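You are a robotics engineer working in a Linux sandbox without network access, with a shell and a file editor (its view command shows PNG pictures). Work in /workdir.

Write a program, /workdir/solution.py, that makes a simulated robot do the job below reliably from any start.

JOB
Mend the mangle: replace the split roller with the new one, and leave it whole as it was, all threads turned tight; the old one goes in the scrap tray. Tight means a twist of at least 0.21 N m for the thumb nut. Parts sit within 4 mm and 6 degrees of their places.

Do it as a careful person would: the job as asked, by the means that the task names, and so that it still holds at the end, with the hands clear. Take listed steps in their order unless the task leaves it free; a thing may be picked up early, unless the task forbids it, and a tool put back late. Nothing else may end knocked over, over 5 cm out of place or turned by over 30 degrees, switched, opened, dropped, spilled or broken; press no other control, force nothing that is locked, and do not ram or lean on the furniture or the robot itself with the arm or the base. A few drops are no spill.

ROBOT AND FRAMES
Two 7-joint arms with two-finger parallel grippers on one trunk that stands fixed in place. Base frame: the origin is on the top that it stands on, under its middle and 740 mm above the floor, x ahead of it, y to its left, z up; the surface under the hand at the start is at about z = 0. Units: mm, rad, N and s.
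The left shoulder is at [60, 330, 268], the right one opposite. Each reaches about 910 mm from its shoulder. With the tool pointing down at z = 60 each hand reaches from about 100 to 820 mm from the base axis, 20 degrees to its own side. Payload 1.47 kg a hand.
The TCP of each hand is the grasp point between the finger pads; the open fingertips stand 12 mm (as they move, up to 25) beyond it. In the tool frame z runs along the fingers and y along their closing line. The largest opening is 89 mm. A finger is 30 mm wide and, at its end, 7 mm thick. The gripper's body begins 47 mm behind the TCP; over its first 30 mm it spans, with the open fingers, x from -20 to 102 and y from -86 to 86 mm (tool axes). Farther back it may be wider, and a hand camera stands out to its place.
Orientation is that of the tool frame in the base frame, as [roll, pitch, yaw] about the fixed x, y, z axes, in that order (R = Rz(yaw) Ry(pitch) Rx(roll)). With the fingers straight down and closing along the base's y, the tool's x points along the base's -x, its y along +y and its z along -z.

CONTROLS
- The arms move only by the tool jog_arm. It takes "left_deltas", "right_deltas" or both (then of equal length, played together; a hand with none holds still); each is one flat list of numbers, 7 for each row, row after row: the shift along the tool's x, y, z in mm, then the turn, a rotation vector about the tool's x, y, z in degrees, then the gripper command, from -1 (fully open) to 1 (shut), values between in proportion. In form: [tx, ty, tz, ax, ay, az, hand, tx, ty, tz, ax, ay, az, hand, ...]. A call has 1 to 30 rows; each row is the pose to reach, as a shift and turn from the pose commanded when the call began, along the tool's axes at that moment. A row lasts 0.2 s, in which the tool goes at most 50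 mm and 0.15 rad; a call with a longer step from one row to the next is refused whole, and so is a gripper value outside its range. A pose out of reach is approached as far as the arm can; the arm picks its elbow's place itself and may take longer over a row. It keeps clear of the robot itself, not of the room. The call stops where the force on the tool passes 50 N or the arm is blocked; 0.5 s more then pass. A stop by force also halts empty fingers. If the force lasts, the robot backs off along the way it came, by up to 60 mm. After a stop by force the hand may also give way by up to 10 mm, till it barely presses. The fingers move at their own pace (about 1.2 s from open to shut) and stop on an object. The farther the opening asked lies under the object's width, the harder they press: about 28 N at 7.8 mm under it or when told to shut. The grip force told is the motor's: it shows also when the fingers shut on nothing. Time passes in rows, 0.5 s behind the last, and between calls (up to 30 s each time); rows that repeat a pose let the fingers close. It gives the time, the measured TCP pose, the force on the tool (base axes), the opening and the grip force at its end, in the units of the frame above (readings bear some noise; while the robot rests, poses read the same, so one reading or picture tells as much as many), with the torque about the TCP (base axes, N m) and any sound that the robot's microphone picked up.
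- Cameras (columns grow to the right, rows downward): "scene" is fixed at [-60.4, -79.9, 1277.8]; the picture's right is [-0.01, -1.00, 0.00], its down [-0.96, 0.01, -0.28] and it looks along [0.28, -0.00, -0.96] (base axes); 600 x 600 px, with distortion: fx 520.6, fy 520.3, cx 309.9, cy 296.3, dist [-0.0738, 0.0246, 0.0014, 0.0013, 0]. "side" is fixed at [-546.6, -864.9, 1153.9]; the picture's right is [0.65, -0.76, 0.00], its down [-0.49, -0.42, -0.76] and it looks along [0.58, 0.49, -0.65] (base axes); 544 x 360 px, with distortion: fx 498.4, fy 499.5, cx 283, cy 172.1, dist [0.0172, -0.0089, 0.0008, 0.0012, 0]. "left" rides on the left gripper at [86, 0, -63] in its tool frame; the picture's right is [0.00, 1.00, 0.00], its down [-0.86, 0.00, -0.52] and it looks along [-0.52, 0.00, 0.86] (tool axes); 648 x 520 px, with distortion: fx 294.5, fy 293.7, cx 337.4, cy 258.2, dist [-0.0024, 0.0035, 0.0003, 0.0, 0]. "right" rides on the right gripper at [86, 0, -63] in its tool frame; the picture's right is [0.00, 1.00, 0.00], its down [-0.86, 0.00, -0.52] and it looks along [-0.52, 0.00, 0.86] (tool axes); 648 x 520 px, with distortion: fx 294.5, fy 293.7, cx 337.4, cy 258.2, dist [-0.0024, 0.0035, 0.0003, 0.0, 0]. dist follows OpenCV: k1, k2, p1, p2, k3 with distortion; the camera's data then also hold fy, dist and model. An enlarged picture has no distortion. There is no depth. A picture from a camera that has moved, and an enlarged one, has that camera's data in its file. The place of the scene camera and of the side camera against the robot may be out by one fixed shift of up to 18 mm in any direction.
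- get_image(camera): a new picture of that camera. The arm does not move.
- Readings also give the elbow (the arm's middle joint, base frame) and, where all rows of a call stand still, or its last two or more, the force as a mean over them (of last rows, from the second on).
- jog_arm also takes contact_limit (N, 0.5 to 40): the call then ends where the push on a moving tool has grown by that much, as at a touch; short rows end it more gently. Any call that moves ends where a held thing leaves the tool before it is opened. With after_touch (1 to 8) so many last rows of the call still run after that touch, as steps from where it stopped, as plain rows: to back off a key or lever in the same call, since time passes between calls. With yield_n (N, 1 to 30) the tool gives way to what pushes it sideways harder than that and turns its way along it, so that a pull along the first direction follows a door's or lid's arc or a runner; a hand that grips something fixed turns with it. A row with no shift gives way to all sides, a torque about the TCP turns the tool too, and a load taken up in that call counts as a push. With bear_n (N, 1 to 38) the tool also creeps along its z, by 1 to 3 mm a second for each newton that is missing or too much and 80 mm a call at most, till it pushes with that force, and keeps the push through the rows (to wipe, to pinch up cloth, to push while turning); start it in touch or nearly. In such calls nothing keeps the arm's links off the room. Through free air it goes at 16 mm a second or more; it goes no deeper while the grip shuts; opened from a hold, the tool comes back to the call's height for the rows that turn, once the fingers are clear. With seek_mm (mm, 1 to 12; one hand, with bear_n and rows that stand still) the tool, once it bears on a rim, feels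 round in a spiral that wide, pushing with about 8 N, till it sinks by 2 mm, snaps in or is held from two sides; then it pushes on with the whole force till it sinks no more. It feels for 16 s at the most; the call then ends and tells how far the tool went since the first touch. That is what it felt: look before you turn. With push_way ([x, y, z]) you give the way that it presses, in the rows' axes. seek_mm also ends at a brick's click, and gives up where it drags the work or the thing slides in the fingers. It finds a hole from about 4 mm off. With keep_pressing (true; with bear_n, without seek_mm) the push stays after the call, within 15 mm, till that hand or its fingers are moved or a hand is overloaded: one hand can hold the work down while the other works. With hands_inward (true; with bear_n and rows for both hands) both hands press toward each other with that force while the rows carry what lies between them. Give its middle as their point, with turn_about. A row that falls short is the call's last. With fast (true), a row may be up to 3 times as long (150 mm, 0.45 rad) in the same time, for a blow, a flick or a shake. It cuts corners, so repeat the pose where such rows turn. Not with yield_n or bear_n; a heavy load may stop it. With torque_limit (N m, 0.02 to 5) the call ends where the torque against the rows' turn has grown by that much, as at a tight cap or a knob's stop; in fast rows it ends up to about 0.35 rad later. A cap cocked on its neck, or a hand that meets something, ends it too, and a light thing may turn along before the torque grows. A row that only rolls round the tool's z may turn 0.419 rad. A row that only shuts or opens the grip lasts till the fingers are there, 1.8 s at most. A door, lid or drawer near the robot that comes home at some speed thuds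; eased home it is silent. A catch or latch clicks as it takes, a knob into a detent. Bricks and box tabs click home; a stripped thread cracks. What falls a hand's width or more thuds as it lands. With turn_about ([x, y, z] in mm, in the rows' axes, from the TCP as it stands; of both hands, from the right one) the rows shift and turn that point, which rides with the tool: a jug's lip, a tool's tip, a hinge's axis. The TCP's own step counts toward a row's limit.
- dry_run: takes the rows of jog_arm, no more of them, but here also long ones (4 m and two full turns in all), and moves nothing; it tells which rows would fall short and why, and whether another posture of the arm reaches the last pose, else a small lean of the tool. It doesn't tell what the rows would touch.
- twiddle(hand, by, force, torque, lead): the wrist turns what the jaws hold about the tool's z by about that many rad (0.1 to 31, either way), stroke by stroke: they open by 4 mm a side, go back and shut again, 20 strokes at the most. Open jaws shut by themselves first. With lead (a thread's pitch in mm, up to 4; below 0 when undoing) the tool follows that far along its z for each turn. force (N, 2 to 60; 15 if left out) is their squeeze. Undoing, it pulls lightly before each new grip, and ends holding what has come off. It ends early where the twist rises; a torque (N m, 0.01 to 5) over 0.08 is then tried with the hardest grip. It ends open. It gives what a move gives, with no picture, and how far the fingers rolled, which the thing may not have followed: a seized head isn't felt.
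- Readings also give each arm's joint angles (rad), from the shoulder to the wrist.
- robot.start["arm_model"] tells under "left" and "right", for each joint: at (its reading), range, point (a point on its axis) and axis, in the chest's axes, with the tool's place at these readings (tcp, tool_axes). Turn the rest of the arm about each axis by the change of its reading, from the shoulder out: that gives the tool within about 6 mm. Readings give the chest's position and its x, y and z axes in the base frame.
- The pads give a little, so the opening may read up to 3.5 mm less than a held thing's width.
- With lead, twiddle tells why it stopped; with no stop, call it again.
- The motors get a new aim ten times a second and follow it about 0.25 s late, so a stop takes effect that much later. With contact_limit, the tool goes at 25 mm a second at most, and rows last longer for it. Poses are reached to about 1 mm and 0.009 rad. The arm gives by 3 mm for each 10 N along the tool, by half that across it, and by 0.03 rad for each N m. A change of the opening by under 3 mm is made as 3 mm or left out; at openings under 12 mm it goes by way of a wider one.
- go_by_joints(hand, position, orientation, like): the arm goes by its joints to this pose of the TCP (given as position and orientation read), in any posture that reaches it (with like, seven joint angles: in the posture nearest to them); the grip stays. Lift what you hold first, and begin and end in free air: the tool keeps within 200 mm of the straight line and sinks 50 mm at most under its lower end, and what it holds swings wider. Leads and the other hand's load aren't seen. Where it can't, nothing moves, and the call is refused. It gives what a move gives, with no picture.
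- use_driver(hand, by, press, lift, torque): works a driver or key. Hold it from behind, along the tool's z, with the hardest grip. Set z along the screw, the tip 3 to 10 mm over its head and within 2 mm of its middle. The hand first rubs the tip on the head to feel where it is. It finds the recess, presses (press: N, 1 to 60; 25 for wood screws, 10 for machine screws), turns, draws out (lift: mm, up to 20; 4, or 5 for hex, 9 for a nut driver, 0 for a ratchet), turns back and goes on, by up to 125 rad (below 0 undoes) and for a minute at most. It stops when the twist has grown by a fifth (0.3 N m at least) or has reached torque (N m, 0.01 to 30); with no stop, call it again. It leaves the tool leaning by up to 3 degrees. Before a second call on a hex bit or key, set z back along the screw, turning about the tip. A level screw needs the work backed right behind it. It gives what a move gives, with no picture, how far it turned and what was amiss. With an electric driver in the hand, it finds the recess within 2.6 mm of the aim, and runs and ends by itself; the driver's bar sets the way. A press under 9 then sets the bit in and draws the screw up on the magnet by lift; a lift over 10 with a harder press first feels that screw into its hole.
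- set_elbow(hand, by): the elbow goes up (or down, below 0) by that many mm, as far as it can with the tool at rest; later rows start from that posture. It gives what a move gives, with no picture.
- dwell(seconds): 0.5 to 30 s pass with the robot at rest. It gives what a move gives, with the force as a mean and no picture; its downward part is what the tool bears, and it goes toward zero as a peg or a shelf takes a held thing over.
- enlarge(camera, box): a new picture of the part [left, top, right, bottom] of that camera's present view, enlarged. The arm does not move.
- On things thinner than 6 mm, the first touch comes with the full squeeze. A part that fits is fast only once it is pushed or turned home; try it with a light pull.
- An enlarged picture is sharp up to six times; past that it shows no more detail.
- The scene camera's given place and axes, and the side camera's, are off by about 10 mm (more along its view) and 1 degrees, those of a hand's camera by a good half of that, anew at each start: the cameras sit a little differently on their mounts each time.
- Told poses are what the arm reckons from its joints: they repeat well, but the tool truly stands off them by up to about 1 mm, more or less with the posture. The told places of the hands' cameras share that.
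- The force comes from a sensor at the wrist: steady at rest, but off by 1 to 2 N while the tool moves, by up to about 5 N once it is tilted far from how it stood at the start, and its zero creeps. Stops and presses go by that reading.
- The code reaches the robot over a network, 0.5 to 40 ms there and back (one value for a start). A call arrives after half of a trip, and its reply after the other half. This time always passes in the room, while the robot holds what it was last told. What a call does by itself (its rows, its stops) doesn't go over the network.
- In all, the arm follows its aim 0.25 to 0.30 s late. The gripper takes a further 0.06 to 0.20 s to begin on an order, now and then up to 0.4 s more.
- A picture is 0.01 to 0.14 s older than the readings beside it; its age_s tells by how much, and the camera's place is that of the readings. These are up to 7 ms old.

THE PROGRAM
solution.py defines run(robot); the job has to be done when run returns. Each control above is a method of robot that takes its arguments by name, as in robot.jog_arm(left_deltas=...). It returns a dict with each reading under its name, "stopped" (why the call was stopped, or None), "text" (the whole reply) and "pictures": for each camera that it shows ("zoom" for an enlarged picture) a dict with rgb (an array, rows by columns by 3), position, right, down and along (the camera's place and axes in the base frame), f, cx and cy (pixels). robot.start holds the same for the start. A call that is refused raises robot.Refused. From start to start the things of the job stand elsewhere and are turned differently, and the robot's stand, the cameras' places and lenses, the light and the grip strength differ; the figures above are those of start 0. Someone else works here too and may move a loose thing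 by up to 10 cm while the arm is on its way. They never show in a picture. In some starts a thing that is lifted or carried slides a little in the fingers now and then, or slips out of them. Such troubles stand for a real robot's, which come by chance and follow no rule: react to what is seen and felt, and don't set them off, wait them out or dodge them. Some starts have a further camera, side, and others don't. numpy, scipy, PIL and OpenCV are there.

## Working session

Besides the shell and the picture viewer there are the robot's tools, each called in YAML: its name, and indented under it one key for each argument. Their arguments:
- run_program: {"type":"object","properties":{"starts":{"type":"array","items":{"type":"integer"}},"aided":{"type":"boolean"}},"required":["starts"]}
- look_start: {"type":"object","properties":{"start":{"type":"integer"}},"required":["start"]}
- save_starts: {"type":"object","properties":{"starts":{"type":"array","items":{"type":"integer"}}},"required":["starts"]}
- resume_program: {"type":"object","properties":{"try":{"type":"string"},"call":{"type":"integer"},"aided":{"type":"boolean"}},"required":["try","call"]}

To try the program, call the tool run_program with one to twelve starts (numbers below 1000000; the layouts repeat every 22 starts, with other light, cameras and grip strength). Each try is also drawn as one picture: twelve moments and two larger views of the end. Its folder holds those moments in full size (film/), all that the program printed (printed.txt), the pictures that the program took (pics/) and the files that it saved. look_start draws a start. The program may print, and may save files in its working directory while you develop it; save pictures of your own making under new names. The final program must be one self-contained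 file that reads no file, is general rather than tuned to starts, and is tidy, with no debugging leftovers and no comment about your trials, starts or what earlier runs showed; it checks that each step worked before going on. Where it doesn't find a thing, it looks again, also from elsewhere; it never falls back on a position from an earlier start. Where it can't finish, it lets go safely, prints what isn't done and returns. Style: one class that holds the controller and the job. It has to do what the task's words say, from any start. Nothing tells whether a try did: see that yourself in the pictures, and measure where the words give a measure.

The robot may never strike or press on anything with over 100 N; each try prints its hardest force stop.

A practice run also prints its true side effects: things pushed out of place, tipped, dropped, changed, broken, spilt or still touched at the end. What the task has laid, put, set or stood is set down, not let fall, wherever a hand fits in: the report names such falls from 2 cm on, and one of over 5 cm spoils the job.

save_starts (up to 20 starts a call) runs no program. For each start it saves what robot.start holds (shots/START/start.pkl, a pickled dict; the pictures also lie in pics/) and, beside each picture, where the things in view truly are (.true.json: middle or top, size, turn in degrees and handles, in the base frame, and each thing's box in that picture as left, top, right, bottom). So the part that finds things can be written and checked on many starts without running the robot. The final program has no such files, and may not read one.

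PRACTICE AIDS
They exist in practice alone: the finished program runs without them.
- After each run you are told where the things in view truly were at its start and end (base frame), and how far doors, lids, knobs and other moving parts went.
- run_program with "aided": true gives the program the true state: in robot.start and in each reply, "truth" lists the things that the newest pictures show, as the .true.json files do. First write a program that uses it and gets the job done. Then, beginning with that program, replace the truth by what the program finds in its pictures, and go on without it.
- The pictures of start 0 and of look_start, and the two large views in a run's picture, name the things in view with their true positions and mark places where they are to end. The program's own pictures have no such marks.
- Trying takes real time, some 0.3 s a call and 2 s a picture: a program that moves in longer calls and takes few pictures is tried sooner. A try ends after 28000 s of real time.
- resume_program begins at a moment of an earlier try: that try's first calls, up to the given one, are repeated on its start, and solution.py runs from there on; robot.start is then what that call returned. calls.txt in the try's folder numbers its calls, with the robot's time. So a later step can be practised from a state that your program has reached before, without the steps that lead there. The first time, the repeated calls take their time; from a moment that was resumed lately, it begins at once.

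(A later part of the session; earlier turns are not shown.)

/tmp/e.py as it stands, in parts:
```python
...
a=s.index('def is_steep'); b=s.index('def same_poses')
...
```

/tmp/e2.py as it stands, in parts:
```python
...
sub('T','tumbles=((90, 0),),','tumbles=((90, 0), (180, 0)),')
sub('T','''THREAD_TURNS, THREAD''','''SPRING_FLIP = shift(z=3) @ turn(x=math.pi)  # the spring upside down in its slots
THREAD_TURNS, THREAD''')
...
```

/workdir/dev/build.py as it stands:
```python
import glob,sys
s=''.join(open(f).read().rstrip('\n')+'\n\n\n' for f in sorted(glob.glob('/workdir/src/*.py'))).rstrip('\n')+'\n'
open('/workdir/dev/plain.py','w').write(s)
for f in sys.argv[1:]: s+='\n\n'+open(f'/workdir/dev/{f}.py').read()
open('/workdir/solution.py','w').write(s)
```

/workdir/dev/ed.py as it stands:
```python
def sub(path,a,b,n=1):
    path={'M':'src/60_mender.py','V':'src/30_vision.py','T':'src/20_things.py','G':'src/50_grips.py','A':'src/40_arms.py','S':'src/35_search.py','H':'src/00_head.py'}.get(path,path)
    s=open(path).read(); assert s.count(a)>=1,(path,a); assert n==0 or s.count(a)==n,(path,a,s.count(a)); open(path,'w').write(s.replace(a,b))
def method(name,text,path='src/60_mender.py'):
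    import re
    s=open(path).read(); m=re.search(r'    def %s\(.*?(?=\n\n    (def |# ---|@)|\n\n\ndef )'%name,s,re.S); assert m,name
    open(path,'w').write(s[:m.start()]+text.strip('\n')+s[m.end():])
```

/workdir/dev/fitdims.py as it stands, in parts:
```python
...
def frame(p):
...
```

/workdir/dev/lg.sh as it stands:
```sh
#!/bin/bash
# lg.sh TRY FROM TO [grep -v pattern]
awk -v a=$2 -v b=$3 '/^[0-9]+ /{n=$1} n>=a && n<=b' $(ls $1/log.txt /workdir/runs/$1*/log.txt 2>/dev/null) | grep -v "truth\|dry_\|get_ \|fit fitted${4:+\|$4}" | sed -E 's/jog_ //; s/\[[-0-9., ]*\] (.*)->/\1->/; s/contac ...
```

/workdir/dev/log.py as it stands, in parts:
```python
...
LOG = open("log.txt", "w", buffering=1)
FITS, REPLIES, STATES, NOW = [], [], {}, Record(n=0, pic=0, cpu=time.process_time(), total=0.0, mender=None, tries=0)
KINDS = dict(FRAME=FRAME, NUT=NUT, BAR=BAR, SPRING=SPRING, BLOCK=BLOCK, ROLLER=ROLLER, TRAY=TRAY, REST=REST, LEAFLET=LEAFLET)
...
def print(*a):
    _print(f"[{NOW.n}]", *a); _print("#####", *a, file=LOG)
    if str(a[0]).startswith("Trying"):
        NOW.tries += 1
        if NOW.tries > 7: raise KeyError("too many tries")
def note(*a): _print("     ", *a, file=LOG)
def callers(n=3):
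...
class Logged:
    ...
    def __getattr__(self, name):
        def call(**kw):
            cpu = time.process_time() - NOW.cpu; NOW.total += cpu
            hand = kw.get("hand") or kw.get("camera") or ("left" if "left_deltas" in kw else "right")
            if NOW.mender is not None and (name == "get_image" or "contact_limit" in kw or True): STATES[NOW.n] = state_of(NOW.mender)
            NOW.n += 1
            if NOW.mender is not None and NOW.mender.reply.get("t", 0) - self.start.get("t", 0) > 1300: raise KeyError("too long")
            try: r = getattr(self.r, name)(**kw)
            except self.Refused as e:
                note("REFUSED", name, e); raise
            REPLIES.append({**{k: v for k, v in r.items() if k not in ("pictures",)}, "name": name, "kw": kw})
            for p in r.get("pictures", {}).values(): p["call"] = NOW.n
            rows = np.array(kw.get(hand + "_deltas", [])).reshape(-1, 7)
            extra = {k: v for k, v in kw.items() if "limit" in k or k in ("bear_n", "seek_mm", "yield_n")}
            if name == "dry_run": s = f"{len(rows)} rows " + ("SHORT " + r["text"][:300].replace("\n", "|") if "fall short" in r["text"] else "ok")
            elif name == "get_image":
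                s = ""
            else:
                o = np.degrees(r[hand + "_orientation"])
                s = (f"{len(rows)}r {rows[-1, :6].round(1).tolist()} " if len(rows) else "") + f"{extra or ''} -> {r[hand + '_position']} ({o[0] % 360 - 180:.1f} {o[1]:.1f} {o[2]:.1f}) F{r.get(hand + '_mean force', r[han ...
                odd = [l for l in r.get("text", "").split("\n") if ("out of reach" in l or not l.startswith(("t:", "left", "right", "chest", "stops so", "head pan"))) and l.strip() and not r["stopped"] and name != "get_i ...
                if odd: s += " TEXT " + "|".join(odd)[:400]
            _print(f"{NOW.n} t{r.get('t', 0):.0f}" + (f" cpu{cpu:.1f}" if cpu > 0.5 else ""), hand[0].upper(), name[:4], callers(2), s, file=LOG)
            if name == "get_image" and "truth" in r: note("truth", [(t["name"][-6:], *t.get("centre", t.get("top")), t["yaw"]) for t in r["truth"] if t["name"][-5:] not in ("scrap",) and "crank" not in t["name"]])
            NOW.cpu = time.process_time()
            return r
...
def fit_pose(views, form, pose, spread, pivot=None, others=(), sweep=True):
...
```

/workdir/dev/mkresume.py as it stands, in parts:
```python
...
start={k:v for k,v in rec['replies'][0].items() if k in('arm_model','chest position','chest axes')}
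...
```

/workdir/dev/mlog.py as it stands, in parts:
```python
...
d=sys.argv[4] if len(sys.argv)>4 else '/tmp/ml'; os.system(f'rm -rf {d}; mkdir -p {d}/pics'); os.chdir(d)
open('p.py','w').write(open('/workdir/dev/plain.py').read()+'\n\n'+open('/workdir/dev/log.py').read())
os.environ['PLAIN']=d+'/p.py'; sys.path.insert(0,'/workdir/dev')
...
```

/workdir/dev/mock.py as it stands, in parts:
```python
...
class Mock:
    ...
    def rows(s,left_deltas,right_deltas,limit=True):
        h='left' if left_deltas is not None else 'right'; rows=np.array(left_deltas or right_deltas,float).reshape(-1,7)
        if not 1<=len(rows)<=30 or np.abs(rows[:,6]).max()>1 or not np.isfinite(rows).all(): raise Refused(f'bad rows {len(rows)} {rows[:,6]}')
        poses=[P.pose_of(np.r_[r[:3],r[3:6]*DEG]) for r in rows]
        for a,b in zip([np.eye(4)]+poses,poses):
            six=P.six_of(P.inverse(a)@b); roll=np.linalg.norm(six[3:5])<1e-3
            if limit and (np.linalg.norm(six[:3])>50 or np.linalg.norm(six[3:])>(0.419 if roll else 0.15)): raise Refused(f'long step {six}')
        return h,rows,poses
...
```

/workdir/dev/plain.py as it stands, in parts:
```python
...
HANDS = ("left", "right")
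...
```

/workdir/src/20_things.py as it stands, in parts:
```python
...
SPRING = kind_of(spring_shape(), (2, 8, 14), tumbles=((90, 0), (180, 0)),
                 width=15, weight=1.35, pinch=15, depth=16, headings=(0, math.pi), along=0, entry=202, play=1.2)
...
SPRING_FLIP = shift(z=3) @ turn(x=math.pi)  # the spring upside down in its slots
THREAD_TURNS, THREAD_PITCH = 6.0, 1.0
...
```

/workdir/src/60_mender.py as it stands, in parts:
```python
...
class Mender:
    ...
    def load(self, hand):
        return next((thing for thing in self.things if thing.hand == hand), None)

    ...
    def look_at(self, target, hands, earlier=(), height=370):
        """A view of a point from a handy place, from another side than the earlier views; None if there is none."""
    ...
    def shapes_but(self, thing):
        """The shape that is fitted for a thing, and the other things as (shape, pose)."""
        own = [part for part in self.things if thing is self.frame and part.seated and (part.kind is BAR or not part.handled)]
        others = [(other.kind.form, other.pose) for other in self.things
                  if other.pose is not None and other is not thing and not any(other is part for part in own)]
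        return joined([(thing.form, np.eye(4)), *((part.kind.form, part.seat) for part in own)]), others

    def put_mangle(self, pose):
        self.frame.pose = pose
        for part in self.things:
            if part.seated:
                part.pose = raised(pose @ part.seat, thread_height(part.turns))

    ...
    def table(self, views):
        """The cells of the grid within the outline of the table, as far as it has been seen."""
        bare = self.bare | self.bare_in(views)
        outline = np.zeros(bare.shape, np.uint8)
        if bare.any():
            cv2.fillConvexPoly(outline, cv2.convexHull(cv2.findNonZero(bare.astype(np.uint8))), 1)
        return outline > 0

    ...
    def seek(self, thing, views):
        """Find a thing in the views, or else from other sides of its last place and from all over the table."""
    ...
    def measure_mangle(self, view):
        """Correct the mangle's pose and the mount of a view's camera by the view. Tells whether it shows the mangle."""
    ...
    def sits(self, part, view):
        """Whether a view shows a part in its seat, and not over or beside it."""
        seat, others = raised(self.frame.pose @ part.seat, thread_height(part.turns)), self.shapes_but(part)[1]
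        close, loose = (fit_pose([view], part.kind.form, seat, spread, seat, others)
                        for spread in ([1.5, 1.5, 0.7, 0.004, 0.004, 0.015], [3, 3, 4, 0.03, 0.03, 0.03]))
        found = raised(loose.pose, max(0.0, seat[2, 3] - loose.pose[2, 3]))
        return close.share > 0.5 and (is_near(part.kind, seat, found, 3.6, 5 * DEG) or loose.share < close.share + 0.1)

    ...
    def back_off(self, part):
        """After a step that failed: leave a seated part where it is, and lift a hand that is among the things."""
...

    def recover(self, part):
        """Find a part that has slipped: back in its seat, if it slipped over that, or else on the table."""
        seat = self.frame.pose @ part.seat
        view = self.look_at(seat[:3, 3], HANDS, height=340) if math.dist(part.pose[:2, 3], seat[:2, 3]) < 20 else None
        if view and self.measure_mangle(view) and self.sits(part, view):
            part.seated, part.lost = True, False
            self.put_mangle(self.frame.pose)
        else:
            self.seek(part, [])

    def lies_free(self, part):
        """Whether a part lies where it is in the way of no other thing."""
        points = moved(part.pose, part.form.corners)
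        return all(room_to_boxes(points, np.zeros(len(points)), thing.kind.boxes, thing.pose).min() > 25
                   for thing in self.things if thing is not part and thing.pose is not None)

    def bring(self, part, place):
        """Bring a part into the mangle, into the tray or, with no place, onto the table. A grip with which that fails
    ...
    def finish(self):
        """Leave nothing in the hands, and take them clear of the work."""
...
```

```bash
cd /workdir; cat > /tmp/e3.py <<'EOF'
import sys; sys.path.insert(0,'dev')
from ed import *
method('recover','''
    def recover(self, part):
        """Find a part that has slipped: back in the mangle, if it slipped over its seat, or else on the table."""
        seat = self.frame.pose @ part.seat
        view = self.look_at(seat[:3, 3], HANDS, height=340) if math.dist(part.pose[:2, 3], seat[:2, 3]) < 20 else None
        if view and self.measure_mangle(view):
            flipped = fit_pose([view], part.form, self.frame.pose @ part.seat @ SPRING_FLIP, SEAT_SPREAD, others=self.shapes_but(part)[1])
            if part.kind is SPRING and flipped.share > 0.75:
                part.pose, part.lost = flipped.pose, False
            elif self.sits(part, view):
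                part.seated, part.lost = True, False
                self.put_mangle(self.frame.pose)
        if part.lost:
            self.seek(part, [])
''')
sub('M','''        close, loose = (fit_pose([view], part.kind.form, seat, spread, seat, others)
                        for spread in ([1.5, 1.5, 0.7, 0.004, 0.004, 0.015], [3, 3, 4, 0.03, 0.03, 0.03]))
''','''        close = fit_pose([view], part.kind.form, seat, SEAT_SPREAD, seat, others)
        loose = fit_pose([view], part.kind.form, seat, [3, 3, 4, 0.03, 0.03, 0.03], seat, others)
''')
sub('T','''THREAD_TURNS, THREAD''','''SEAT_SPREAD = (1.5, 1.5, 0.7, 0.004, 0.004, 0.015)
THREAD_TURNS, THREAD''')
sub('dev/log.py','''        if NOW.tries > 7: raise KeyError("too many tries")
''','''        if NOW.tries > NOW.most: raise KeyError("too many tries")
    if str(a[0]).startswith("Done"): NOW.tries = 0
''')
sub('dev/log.py','tries=0)','tries=0, most=7, longest=1400)')
sub('dev/log.py','> 1300: raise','> NOW.longest: raise')
EOF
python3 /tmp/e3.py
cat > dev/slip.py <<'EOF'
NOW.most, NOW.longest = 5, 2400
class Slipper:
    def __init__(s, robot):
        s.r, s.start, s.Refused = robot, robot.start, robot.Refused
        s.rng = np.random.default_rng(int(robot.start["pictures"]["left"]["rgb"].sum())); s.n = 0
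    def __getattr__(s, name): return getattr(s.r, name)
    def jog_arm(s, **kw):
        hand = "left" if "left_deltas" in kw else "right"; part = NOW.mender.load(hand); rows = np.array(kw[hand + "_deltas"]).reshape(-1, 7)
        if part and not part.seated and np.abs(rows[:, :3]).max() > 5 and "contact_limit" not in kw and NOW.tries < 2:
            hit = np.flatnonzero(s.rng.random(len(rows)) < 0.022)
            if len(hit):
                k = hit[0]; rows = rows[:min(30, k + 4)].copy(); rows[max(0, k - 1):, 6] = 1 - (part.kind.width + 8) / 44.5
                r = s.r.jog_arm(**{hand + "_deltas": rows.ravel().tolist()})
                r = s.r.jog_arm(**{hand + "_deltas": [0, 0, 0, 0, 0, 0, 1]})
                print("FORCED SLIP", part.name, r[hand + "_position"], r[hand + "_width"])
                if r[hand + "_width"] < part.kind.width - 6: r["stopped"] = "the held thing left the tool"
                return r
        return s.r.jog_arm(**kw)
_run = run
def run(robot): _run(Slipper(robot))
EOF
python3 dev/build.py log; grep -n "113" runs/020_start113/calls.txt | head -3; cat dev/mkresume.py dev/e2.py dev/e3.py
```

```text
113:113 236.9 s jog_arm
import sys,pickle,base64,zlib,glob
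d=glob.glob(f'/workdir/runs/{sys.argv[1]}*')[0]; n=int(sys.argv[2])
rec=pickle.load(open(d+'/record.pkl','rb'))
start={k:v for k,v in rec['replies'][0].items() if k in('arm_model','chest position','chest axes')}
blob=base64.b64encode(zlib.compress(pickle.dumps((n,start,rec['states'][n])))).decode()
open('/workdir/dev/state.py','w').write(f'''import base64, zlib
def run(robot):
    NOW.n, start, blob = pickle.loads(zlib.decompress(base64.b64decode("{blob}")))
    try:
        r = Logged(robot); r.start = {{**start, **robot.start, 'pictures': {{h: dict(position=[0,0,0],right=[1,0,0],down=[0,1,0],along=[0,0,1]) for h in HANDS}}}}; REPLIES[0].update(start, first=NOW.n)
        NOW.mender = Mender(r); restore(NOW.mender, blob)
        body(NOW.mender)
    except Exception:
        print(traceback.format_exc())
    finally:
        print("cpu %.0f t %s" % (NOW.total, NOW.mender.reply.get("t")))
        pickle.dump(dict(fits=FITS, replies=REPLIES, states=STATES), open("record.pkl", "wb"))
''')
print(d.split('/')[-1],n)
def body(m):
    for part in m.stack[::-1][SKIP:]:
        m.bring(part, m.frame)
        print("Done", part.name)
    m.finish()
SKIP = 0
def body(m):
    hand = "left"; part = m.load(hand); S = m.frame.pose @ part.seat
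    m.aims[hand] = m.tool(hand)
    L = inverse(S) @ m.tool(hand) @ part.held
    x0, y0 = L[0, 3], L[1, 3]
    print("at", L[:3, 3])
    def trial(dx=0, dy=0, rx=0, ry=0, rz=0, limit=3):
        goal = S @ shift(x0 + dx, y0 + dy, 20) @ turn(rx * DEG, ry * DEG, rz * DEG) @ shift(z=-20) @ inverse(part.held)
        m.move(hand, raised(goal, 14)); m.grip(hand, 0)
        f0 = S[:3, :3].T @ m.force(hand)
        h = m.lower(hand, goal, 3, limit)
        L = inverse(S) @ m.tool(hand) @ part.held
        print("trial", (dx, dy, rx, ry, rz, limit), "height", h and round(h, 1), "at", L[:3, 3], "F before", f0, "after", S[:3, :3].T @ m.force(hand))
        m.move(hand, raised(m.aims[hand], 14 - (h or -3)), step=5)
        return h is None or h < 3
    trial()
    for how in (dict(dx=-1), dict(dy=1.2), dict(dy=2.2), dict(dy=-1), dict(dx=1), dict(dx=2), dict(ry=-2), dict(ry=-4), dict(ry=3), dict(rx=2), dict(rx=-2), dict(rz=2), dict(rz=-2),
                dict(limit=8), dict(limit=12), dict(limit=18)):
        if trial(**how) and trial() and trial(dx=-1): break
```

```bash
cd /workdir; cat > dev/e4.py <<'EOF'
def body(m):
    part = m.stack[3]
    m.back_off(part)
    m.bring(part, None); print("Done off")
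    m.bring(part, m.frame); print("Done on")
    m.finish()
EOF
python3 dev/mkresume.py 020_start113 108; python3 dev/build.py log state e4
```

```text
020_start113 108
```

resume_program:
  try: "020_start113"
  call: 108
  aided: true

```text
start 113: the program ran to its end; ended at 305 s after 51 calls; force stops 0; side effects: none; picture: runs/021_start113/film.png
truly, at the start (base frame, mm): mangle frame middle [190.0, 4.0, 117.0], turned -98.0 degrees; crank roller middle [185.0, -26.0, 64.0], turned -98.0 degrees; new roller middle [300.0, -300.0, 34.0], turned 0.0 degrees; bearing block middle [207.0, 123.0, 160.0], turned 82.0 degrees; leaf spring middle [190.0, 4.0, 190.0], turned -98.0 degrees; top bar middle [190.0, 4.0, 210.0], turned -98.0 degrees; thumb nut middle [186.0, 126.0, 227.0], turned -98.0 degrees; thumb nut middle [193.0, -117.0, 227.0], turned -98.0 degrees; split roller middle [190.0, 4.0, 129.0], turned -98.0 degrees; scrap top [308.0, 413.0, 4.0], turned -71.0 degrees
truly, at the end (base frame, mm): mangle frame middle [190.0, 4.0, 117.0], turned -98.0 degrees; crank roller middle [185.0, -26.0, 64.0], turned -98.0 degrees; new roller middle [300.0, -300.0, 34.0], turned 0.0 degrees; bearing block middle [207.0, 123.0, 160.0], turned 82.0 degrees; bearing block middle [172.0, -115.0, 160.0], turned -98.0 degrees; leaf spring middle [190.0, 5.0, 190.0], turned 82.0 degrees; top bar middle [496.0, 181.0, 8.0], turned -69.0 degrees; thumb nut middle [400.0, 85.0, 9.0], turned -77.0 degrees; thumb nut middle [376.0, -59.0, 9.0], turned -35.0 degrees; split roller middle [190.0, 4.0, 129.0], turned -98.0 degrees; scrap top [308.0, 413.0, 4.0], turned -71.0 degrees
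[131] Done off
[157] Done on
[159] cpu 5 t 305.0
```

```bash
cd /workdir; W=190 dev/lg.sh 021_start113 109 160 | head -90
```

```text
109 t235 L back_off>grip 1r -> [190.2,3.6,285.5] (0.1 0.0 81.8) F[-0.19,0.01,-0.57] T[-0.01,-0.04,0.0] w26.9 
111 t236 L body>back_off 3r -> [190.8,4.1,360.8] (-0.0 0.1 81.8) F[0.0,-0.1,-0.3] T[0.02,-0.01,-0.02] w26.9 
113 t237 L look_at>go 3r -> [189.1,52.8,340.1] (0.0 0.1 90.1) F[-0.2,-0.3,-0.4] T[0.04,-0.04,-0.01] w26.9 
 fit measure_mangle FRAME [114] (189.4 3.5 0.0 | -0.0 0.1 81.6) moved [-0.32 0.23 -0.16] [-0.03 0.08 -0.03] share 0.83 n 962
 mangle (189.6 3.8 0.2 | -0.0 -0.0 81.6) seen True mount [4.48 4.49 5.84] [-0.46 0.08 -0.09]
 fit recover SPRING [114] (189.7 4.4 181.6 | 179.9 0.0 81.6) moved [ 0.63 0.03 -0.47] [-0.08 -0.05 0.01] share 0.93 n 246
116 t244 L approach>go 26r -> [180.7,-55.1,273.3] (0.3 -0.2 -98.5) F[-0.3,0.0,-0.3] T[0.0,-0.05,-0.01] w26.9 
 find leaf spring True 150 [117] (189.5 1.6 181.6 | 179.9 0.0 81.6) was (189.7 4.4 181.6 | 179.9 0.0 81.6) shares [0.93,0.55]
119 t245 L take>move 3r -> [189.4,1.9,230.9] (0.2 0.0 -98.4) F[-0.1,0.0,-0.2] T[0.0,-0.02,-0.01] w26.9 
120 t247 L take>move 8r {'cl': 5} -> [189.3,1.3,192.6] (0.2 0.1 -98.4) F[-0.2,-0.1,-0.3] T[0.02,-0.02,-0.02] w26.9 
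 fit has_stayed SPRING [121] (189.3 1.8 182.1 | 180.0 0.2 81.6) moved [ 0.17 -0.19 -0.43] [ 0.07 -0.17 0.03] share 0.90 n 203
122 t249 L take>grip 1r -> [189.3,1.3,192.7] (0.2 0.1 -98.4) F[-0.2,-0.11,-0.16] T[-0.1,-0.01,-0.03] w14.8 
123 t250 L rise>move 4r -> [189.9,1.6,253.4] (0.2 0.1 -98.4) F[-0.3,0.0,-1.7] T[-0.02,-0.04,-0.01] w14.8 
125 t257 L carry>go 30r -> [353.5,350.4,222.6] (32.3 0.0 86.3) F[0.2,-0.2,-1.8] T[0.06,0.05,-0.02] w14.8 
126 t261 L carry>go 18r -> [228.8,523.8,86.6] (52.0 -0.2 -158.4) F[0.2,0.0,-1.5] T[0.01,0.05,-0.06] w14.8 
 fit measure_load SPRING [127] (231.6 514.5 79.0 | 128.0 -0.0 21.7) moved [-0.77 -0.06 0.81] [0.05 0.2 0.07] share 0.83 n 141
 fit measure_load SPRING [127] (234.5 513.8 77.9 | 128.1 0.2 21.3) moved [1.63 0.11 2.87] [ 0.09 -0.17 0.16] share 0.90 n 143
 fit measure_load SPRING [127] (234.5 513.8 77.8 | 128.1 0.2 21.3) moved [1.67 0.12 2.9 ] [ 0.09 -0.17 0.16] share 0.90 n 143
128 t262 L set_down>move 3r -> [229.0,525.8,38.7] (52.0 -0.1 -158.4) F[0.2,0.1,-1.6] T[0.01,0.03,-0.04] w14.8 
129 t265 L set_down>lower 12r {'cl': 3} -> [229.0,525.5,28.3] (52.0 -0.1 -158.5) F[0.0,-0.1,0.3] T[-0.02,0.0,-0.05] w14.8 STOP 10
130 t266 L let_go>grip 1r -> [229.1,525.3,28.7] (52.1 -0.1 -158.5) F[0.24,-0.55,1.4] T[-0.05,0.01,-0.06] w17.9 
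131 t267 L let_go>move 3r -> [205.5,584.3,77.8] (51.9 -0.1 -158.4) F[0.2,0.1,0.1] T[0.0,0.04,-0.06] w18.3 
##### Done off
133 t270 L look_at>go 11r -> [77.3,516.3,339.7] (0.1 0.0 179.9) F[0.0,0.0,-0.4] T[0.02,0.01,-0.02] w18.3 
 find leaf spring True 260 [134] (229.9 525.6 7.5 | 90.0 -0.0 21.0) was (232.0 516.0 19.6 | 128.0 0.0 21.6) shares [0.88,0.79,0.66]
136 t272 L go>change_posture 2r -> [79.8,549.2,369.9] (0.3 0.0 179.9) F[-0.1,0.1,-0.6] T[0.0,-0.02,-0.02] w26.5 
137 t273 L go_b go>change_posture -> [192.1,506.7,369.6] (0.0 -0.2 -158.8) F[-0.2,-0.1,-0.2] T[0.01,-0.03,-0.02] w26.5 
139 t276 L approach>go 8r -> [178.6,489.8,106.7] (-0.1 0.0 -159.3) F[-0.1,0.0,-0.3] T[0.01,-0.01,-0.01] w26.5 
 find leaf spring True 150 [140] (230.1 525.3 7.5 | 90.0 0.0 21.2) was (229.9 525.6 7.5 | 90.0 -0.0 21.0) shares [0.74,0.5,0.45]
142 t278 L take>move 3r -> [236.2,511.2,65.4] (0.0 -0.1 -158.8) F[-0.1,-0.1,-0.2] T[0.02,-0.02,-0.02] w26.5 
143 t280 L take>move 8r {'cl': 5} -> [236.5,511.4,27.0] (0.0 0.0 -158.8) F[-0.2,-0.1,-0.2] T[0.02,-0.03,-0.02] w26.5 
 fit has_stayed SPRING [144] (230.6 525.1 7.0 | 90.1 -0.0 21.2) moved [ 0.43 -0.53 0.28] [0.06 0.02 0.04] share 0.77 n 192
145 t281 L take>grip 1r -> [236.6,511.4,27.1] (0.0 0.0 -158.8) F[-0.26,-0.25,-0.01] T[0.03,0.01,-0.01] w14.8 
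146 t283 L rise>move 4r -> [235.9,511.3,88.0] (-0.0 0.1 -158.8) F[-0.1,0.0,-1.7] T[0.01,-0.01,-0.02] w14.8 
148 t289 L carry>go 28r -> [286.4,24.4,268.1] (89.7 -0.3 81.6) F[0.5,0.0,-2.0] T[0.04,0.06,0.03] w14.8 
 fit measure_load SPRING [149] (266.2 29.3 252.5 | 0.2 0.6 -98.4) moved [-1.86 -1.3 -0.47] [-0.08 0.28 0.06] share 0.57 n 119
 fit measure_load SPRING [149] (261.0 26.8 253.1 | -0.0 0.3 -97.9) moved [ 1.39 -6.02 0.18] [-0.31 0.02 0.49] share 0.88 n 131
 fit measure_load SPRING [149] (260.9 26.7 253.2 | 0.0 0.3 -97.9) moved [ 1.57 -6.17 0.19] [-0.29 0.02 0.47] share 0.92 n 131
 fit measure_mangle FRAME [149] (190.1 3.1 0.6 | -0.1 0.1 81.6) moved [-0.63 -0.61 0.45] [-0.09 0.11 0.02] share 0.83 n 511
 mangle (189.7 3.7 0.2 | -0.0 -0.0 81.7) seen True mount [4.48 4.47 5.83] [-0.46 0.09 -0.15]
150 t290 L feel_in>move 2r -> [215.4,1.5,269.0] (89.5 0.1 81.2) F[0.8,-0.1,-2.1] T[0.03,0.08,0.03] w14.8 
151 t292 L feel_in>move 4r -> [214.4,1.1,220.1] (89.5 0.1 81.2) F[0.9,-0.1,-2.2] T[0.04,0.09,0.04] w14.8 
152 t293 L feel_in>lower 14r {'cl': 4} -> [214.2,1.5,214.6] (89.5 0.0 81.3) F[-1.5,0.3,-1.1] T[0.07,0.08,0.23] w15.2 STOP 6 
153 t294 L feel_in>move 1r -> [214.5,1.4,215.5] (89.5 -0.1 81.3) F[0.3,-0.1,-2.2] T[0.04,0.09,0.01] w15.2 
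154 t298 L feel_in>lower 14r {'cl': 8} -> [213.2,0.7,193.5] (90.2 0.2 81.3) F[-0.1,-0.8,0.0] T[0.03,0.1,0.05] w15.2 STOP 14
155 t299 L let_go>grip 1r -> [213.2,1.8,193.5] (89.7 -0.1 80.9) F[0.04,-0.35,-0.59] T[0.05,0.11,0.01] w26.5 
156 t300 L let_go>move 3r -> [292.7,-11.1,193.7] (89.6 -0.1 81.0) F[0.5,0.0,-0.9] T[0.04,0.13,0.04] w26.5 
 fit measure_mangle FRAME [157] (190.9 3.9 0.5 | -0.3 -0.1 81.4) moved [ 0.3 -1.14 0.34] [-0.32 -0.09 -0.3 ] share 0.68 n 396
 mangle (189.8 3.8 0.2 | -0.0 -0.0 81.6) seen True mount [4.59 4.44 5.85] [-0.47 0.08 -0.14]
 fit sits SPRING [157] (188.0 4.3 178.4 | -0.0 0.0 81.7) moved [0.25 1.79 0.22] [-0.01 0.04 0.05] share 0.80 n 215
 fit sits SPRING [157] (185.9 3.6 178.5 | 0.3 0.0 82.4) moved [-0.73 3.75 0.32] [0.31 0.02 0.72] share 0.83 n 217
##### Done on
159 t305 L step_aside>go 21r -> [250.9,579.8,451.5] (-0.4 -0.1 99.8) F[-0.2,0.1,-0.3] T[0.0,-0.03,-0.01] w26.5 
##### cpu 5 t 305.0
```

View /workdir/runs/021_start113/film.png

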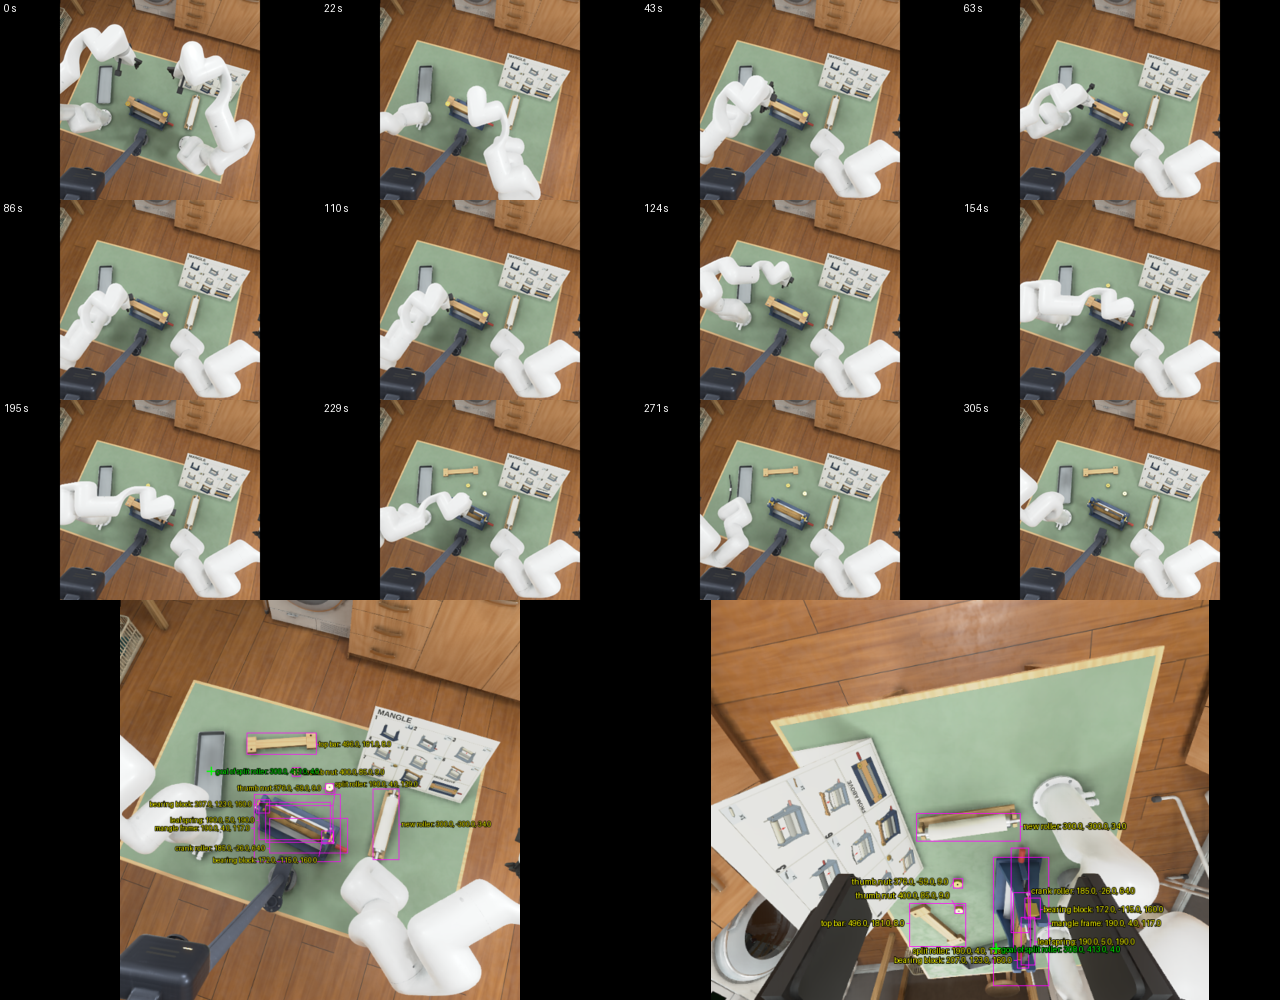

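```bash
cd /workdir; rm -rf /tmp/src_bak6; cp -r src /tmp/src_bak6; python3 dev/build.py log slip
```

```text
(no output)
```

run_program:
  starts: [124,125,126,127,128,129,130,131,132,133,134,135]
  aided: true

```text
start 124: the program ran to its end; ended at 359 s after 210 calls; force stops 0; side effects: mg nut0 is still touched; mg split was dropped, not set down; picture: runs/022_start124/film.png
truly, at the start (base frame, mm): mangle frame middle [184.0, -27.0, 117.0], turned -80.0 degrees; crank roller middle [189.0, -57.0, 64.0], turned -80.0 degrees; new roller middle [300.0, -400.0, 34.0], turned 0.0 degrees; bearing block middle [162.0, 92.0, 160.0], turned 100.0 degrees; bearing block middle [205.0, -145.0, 160.0], turned -80.0 degrees; leaf spring middle [184.0, -27.0, 190.0], turned -80.0 degrees; top bar middle [184.0, -27.0, 210.0], turned -80.0 degrees; thumb nut middle [142.0, 88.0, 227.0], turned -80.0 degrees; thumb nut middle [225.0, -141.0, 227.0], turned -80.0 degrees; split roller middle [184.0, -27.0, 129.0], turned -80.0 degrees; scrap top [300.0, 367.0, 4.0], turned -96.0 degrees; mangle leaflet middle [565.0, -450.0, 133.0], turned -90.0 degrees; roller rest middle [300.0, -400.0, 19.0], turned -90.0 degrees
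truly, at the end (base frame, mm): mangle frame middle [184.0, -27.0, 117.0], turned -80.0 degrees; crank roller middle [189.0, -57.0, 64.0], turned -80.0 degrees; new roller middle [300.0, -400.0, 34.0], turned 0.0 degrees; bearing block middle [441.0, -3.0, 15.0], turned 93.0 degrees; bearing block middle [353.0, -300.0, 26.0], turned -80.0 degrees; leaf spring middle [232.0, -540.0, 11.0], turned 160.0 degrees; top bar middle [496.0, 36.0, 8.0], turned -80.0 degrees; thumb nut middle [421.0, 94.0, 8.0], turned 136.0 degrees; thumb nut middle [400.0, -109.0, 9.0], turned -58.0 degrees; split roller middle [376.0, 85.0, 22.0], turned -87.0 degrees; scrap top [300.0, 367.0, 4.0], turned -96.0 degrees; scrap tray middle [300.0, 367.0, 15.0], turned -96.0 degrees; skein peg middle [440.0, 170.0, -296.0], turned 180.0 degrees; skein peg middle [490.0, 170.0, -296.0], turned 180.0 degrees; pale swift foot middle [415.0, -40.0, -346.0], turned 90.0 degrees; peg cap middle [485.0, 240.0, -347.0], turned 180.0 degrees
[58] Done: take off the first thumb nut.
[84] Done: take off the second thumb nut.
[100] Done: take off the top bar.
[116] Done: take off the leaf spring.
[132] Done: take off the first bearing block.
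[148] Done: take off the second bearing block.
[161] FORCED SLIP split roller [342.0, 178.0, 265.6] 0.0
[161] Trying again: the split roller has slipped out of the fingers.
[173] Trying again: the fingers met something on their way to the split roller.
[182] Trying again: the fingers met something on their way to the split roller.
[191] Trying again: the fingers met something on their way to the split roller.
[200] Trying again: the fingers met something on their way to the split roller.
[209] Trying again: the fingers met something on their way to the split roller.
[209] Traceback (most recent call last):
  File "solution.py", line 1742, in bring
    chances = 2 * self.take(part, place)
                  ~~~~~~~~~^^^^^^^^^^^^^
  File "solution.py", line 1464, in take
    raise RuntimeError(f"the fingers met something on their way to the {part.name}")
RuntimeError: the fingers met something on their way to the split roller

During handling of the above exception, another exception occurred:

Traceback (most recent call last):
  File "solution.py", line 1882, in run
    body(NOW.mender)
    ~~~~^^^^^^^^^^^^
  File "solution.py", line 1878, in body
    def body(m): m.mend()
                 ~~~~~~^^
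  File "solution.py", line 1762, in mend
    self.bring(*steps[0][:2])
    ~~~~~~~~~~^^^^^^^^^^^^^^^
  File "solution.py", line 1751, in bring
    print(f"Trying again: {snag}.")
    ~~~~~^^^^^^^^^^^^^^^^^^^^^^^^^^
  File "solution.py", line 1801, in print
    if NOW.tries > NOW.most: raise KeyError("too many tries")
                             ^^^^^^^^^^^^^^^^^^^^^^^^^^^^^^^^
KeyError: 'too many tries'

[209] cpu 16 t 359.0

start 125: the program ran to its end; ended at 754 s after 384 calls; force stops 0; side effects: none; picture: runs/022_start125/film.png
truly, at the start (base frame, mm): mangle frame middle [190.0, -96.0, 117.0], turned -70.0 degrees; crank roller middle [200.0, -125.0, 64.0], turned -70.0 degrees; new roller middle [300.0, -400.0, 34.0], turned 0.0 degrees; bearing block middle [150.0, 17.0, 160.0], turned 110.0 degrees; bearing block middle [230.0, -209.0, 160.0], turned -70.0 degrees; leaf spring middle [190.0, -96.0, 190.0], turned -70.0 degrees; top bar middle [190.0, -96.0, 210.0], turned -70.0 degrees; thumb nut middle [130.0, 10.0, 227.0], turned -70.0 degrees; thumb nut middle [250.0, -202.0, 227.0], turned -70.0 degrees; split roller middle [190.0, -96.0, 129.0], turned -70.0 degrees; scrap top [318.0, 364.0, 4.0], turned -71.0 degrees
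truly, at the end (base frame, mm): mangle frame middle [190.0, -96.0, 117.0], turned -71.0 degrees; crank roller middle [200.0, -125.0, 64.0], turned -71.0 degrees; new roller middle [300.0, -401.0, 34.0], turned 0.0 degrees; bearing block middle [377.0, -11.0, 26.0], turned 109.0 degrees; bearing block middle [322.0, -337.0, 15.0], turned 135.0 degrees; leaf spring middle [232.0, -540.0, 11.0], turned 170.0 degrees; top bar middle [496.0, -12.0, 8.0], turned -70.0 degrees; thumb nut middle [329.0, 108.0, 9.0], turned -120.0 degrees; thumb nut middle [400.0, -107.0, 9.0], turned -35.0 degrees; split roller middle [190.0, -96.0, 129.0], turned -71.0 degrees; scrap top [318.0, 364.0, 4.0], turned -71.0 degrees
[79] Done: take off the first thumb nut.
[105] Done: take off the second thumb nut.
[121] Done: take off the top bar.
[137] Done: take off the leaf spring.
[153] Done: take off the first bearing block.
[164] FORCED SLIP second bearing block [330.4, -367.2, 268.2] 0.0
[164] Trying again: the second bearing block has slipped out of the fingers.
[202] Trying again: the second bearing block isn't to be seen.
[246] Trying again: the second bearing block isn't to be seen.
[290] Trying again: the second bearing block isn't to be seen.
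[338] Trying again: the second bearing block isn't to be seen.
[383] Trying again: the second bearing block isn't to be seen.
[383] Traceback (most recent call last):
  File "solution.py", line 1738, in bring
    self.recover(part)
    ~~~~~~~~~~~~^^^^^^
  File "solution.py", line 1720, in recover
    self.seek(part, [])
    ~~~~~~~~~^^^^^^^^^^
  File "solution.py", line 1262, in seek
    raise RuntimeError(f"the {thing.name} isn't to be seen")
RuntimeError: the second bearing block isn't to be seen

During handling of the above exception, another exception occurred:

Traceback (most recent call last):
  File "solution.py", line 1882, in run
    body(NOW.mender)
    ~~~~^^^^^^^^^^^^
  File "solution.py", line 1878, in body
    def body(m): m.mend()
                 ~~~~~~^^
  File "solution.py", line 1762, in mend
    self.bring(*steps[0][:2])
    ~~~~~~~~~~^^^^^^^^^^^^^^^
  File "solution.py", line 1751, in bring
    print(f"Trying again: {snag}.")
    ~~~~~^^^^^^^^^^^^^^^^^^^^^^^^^^
  File "solution.py", line 1801, in print
    if NOW.tries > NOW.most: raise KeyError("too many tries")
                             ^^^^^^^^^^^^^^^^^^^^^^^^^^^^^^^^
KeyError: 'too many tries'

[383] cpu 158 t 753.9

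start 126: the program ran to its end; ended at 476 s after 299 calls; force stops 0; side effects: none; picture: runs/022_start126/film.png
truly, at the start (base frame, mm): mangle frame middle [482.0, -114.0, 117.0], turned 15.0 degrees; crank roller middle [512.0, -106.0, 64.0], turned 15.0 degrees; new roller middle [850.0, 50.0, 34.0], turned 90.0 degrees; bearing block middle [366.0, -144.0, 160.0], turned -165.0 degrees; bearing block middle [599.0, -84.0, 160.0], turned 15.0 degrees; leaf spring middle [482.0, -114.0, 190.0], turned 15.0 degrees; top bar middle [482.0, -114.0, 210.0], turned 15.0 degrees; thumb nut middle [371.0, -164.0, 227.0], turned 15.0 degrees; thumb nut middle [593.0, -64.0, 227.0], turned 15.0 degrees; split roller middle [482.0, -114.0, 129.0], turned 15.0 degrees; scrap top [143.0, 45.0, 4.0], turned -5.0 degrees
truly, at the end (base frame, mm): mangle frame middle [482.0, -114.0, 117.0], turned 15.0 degrees; crank roller middle [512.0, -106.0, 64.0], turned 15.0 degrees; new roller middle [850.0, 50.0, 34.0], turned 90.0 degrees; bearing block middle [495.0, -301.0, 26.0], turned 135.0 degrees; bearing block middle [593.0, -277.0, 26.0], turned 15.0 degrees; leaf spring middle [452.0, 310.0, 8.0], turned -16.0 degrees; top bar middle [424.0, 204.0, 8.0], turned -15.0 degrees; thumb nut middle [351.0, 60.0, 9.0], turned 65.0 degrees; thumb nut middle [468.0, 52.0, 9.0], turned 87.0 degrees; split roller middle [142.0, 46.0, 26.0], turned 85.0 degrees; scrap top [143.0, 46.0, 4.0], turned -5.0 degrees
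[51] FORCED SLIP first thumb nut [400.2, 83.9, 88.1] 0.0
[51] Trying again: the first thumb nut has slipped out of the fingers.
[57] Done: take off the first thumb nut.
[86] Done: take off the second thumb nut.
[105] Done: take off the top bar.
[117] FORCED SLIP leaf spring [514.5, 88.9, 245.8] 0.0
[117] Trying again: the leaf spring has slipped out of the fingers.
[152] Done: take off the leaf spring.
[174] Done: take off the first bearing block.
[190] Done: take off the second bearing block.
[207] Done: scrap the split roller.
[237] Trying again: no hand gets to the new roller.
[249] Trying again: no hand gets to the new roller.
[261] Trying again: no hand gets to the new roller.
[273] Trying again: no hand gets to the new roller.
[285] Trying again: no hand gets to the new roller.
[297] Trying again: no hand gets to the new roller.
[297] Traceback (most recent call last):
  File "solution.py", line 1742, in bring
    chances = 2 * self.take(part, place)
                  ~~~~~~~~~^^^^^^^^^^^^^
  File "solution.py", line 1459, in take
    taking, tool = self.approach(part, place)
                   ~~~~~~~~~~~~~^^^^^^^^^^^^^
  File "solution.py", line 1448, in approach
    raise RuntimeError(f"no hand gets to the {part.name}")
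RuntimeError: no hand gets to the new roller

During handling of the above exception, another exception occurred:

Traceback (most recent call last):
  File "solution.py", line 1882, in run
    body(NOW.mender)
    ~~~~^^^^^^^^^^^^
  File "solution.py", line 1878, in body
    def body(m): m.mend()
                 ~~~~~~^^
  File "solution.py", line 1762, in mend
    self.bring(*steps[0][:2])
    ~~~~~~~~~~^^^^^^^^^^^^^^^
  File "solution.py", line 1751, in bring
    print(f"Trying again: {snag}.")
    ~~~~~^^^^^^^^^^^^^^^^^^^^^^^^^^
  File "solution.py", line 1801, in print
    if NOW.tries > NOW.most: raise KeyError("too many tries")
                             ^^^^^^^^^^^^^^^^^^^^^^^^^^^^^^^^
KeyError: 'too many tries'

[297] cpu 55 t 475.9

start 127: the program ran to its end; ended at 725 s after 353 calls; force stops 0; side effects: none; picture: runs/022_start127/film.png
truly, at the start (base frame, mm): mangle frame middle [180.0, 107.0, 117.0], turned -103.0 degrees; crank roller middle [173.0, 76.0, 64.0], turned -103.0 degrees; new roller middle [300.0, -300.0, 34.0], turned 0.0 degrees; bearing block middle [207.0, 224.0, 160.0], turned 77.0 degrees; bearing block middle [152.0, -11.0, 160.0], turned -103.0 degrees; leaf spring middle [180.0, 107.0, 190.0], turned -103.0 degrees; top bar middle [180.0, 107.0, 210.0], turned -103.0 degrees; thumb nut middle [186.0, 228.0, 227.0], turned -103.0 degrees; thumb nut middle [173.0, -15.0, 227.0], turned -103.0 degrees; split roller middle [180.0, 107.0, 129.0], turned -103.0 degrees; scrap top [317.0, 445.0, 4.0], turned -97.0 degrees
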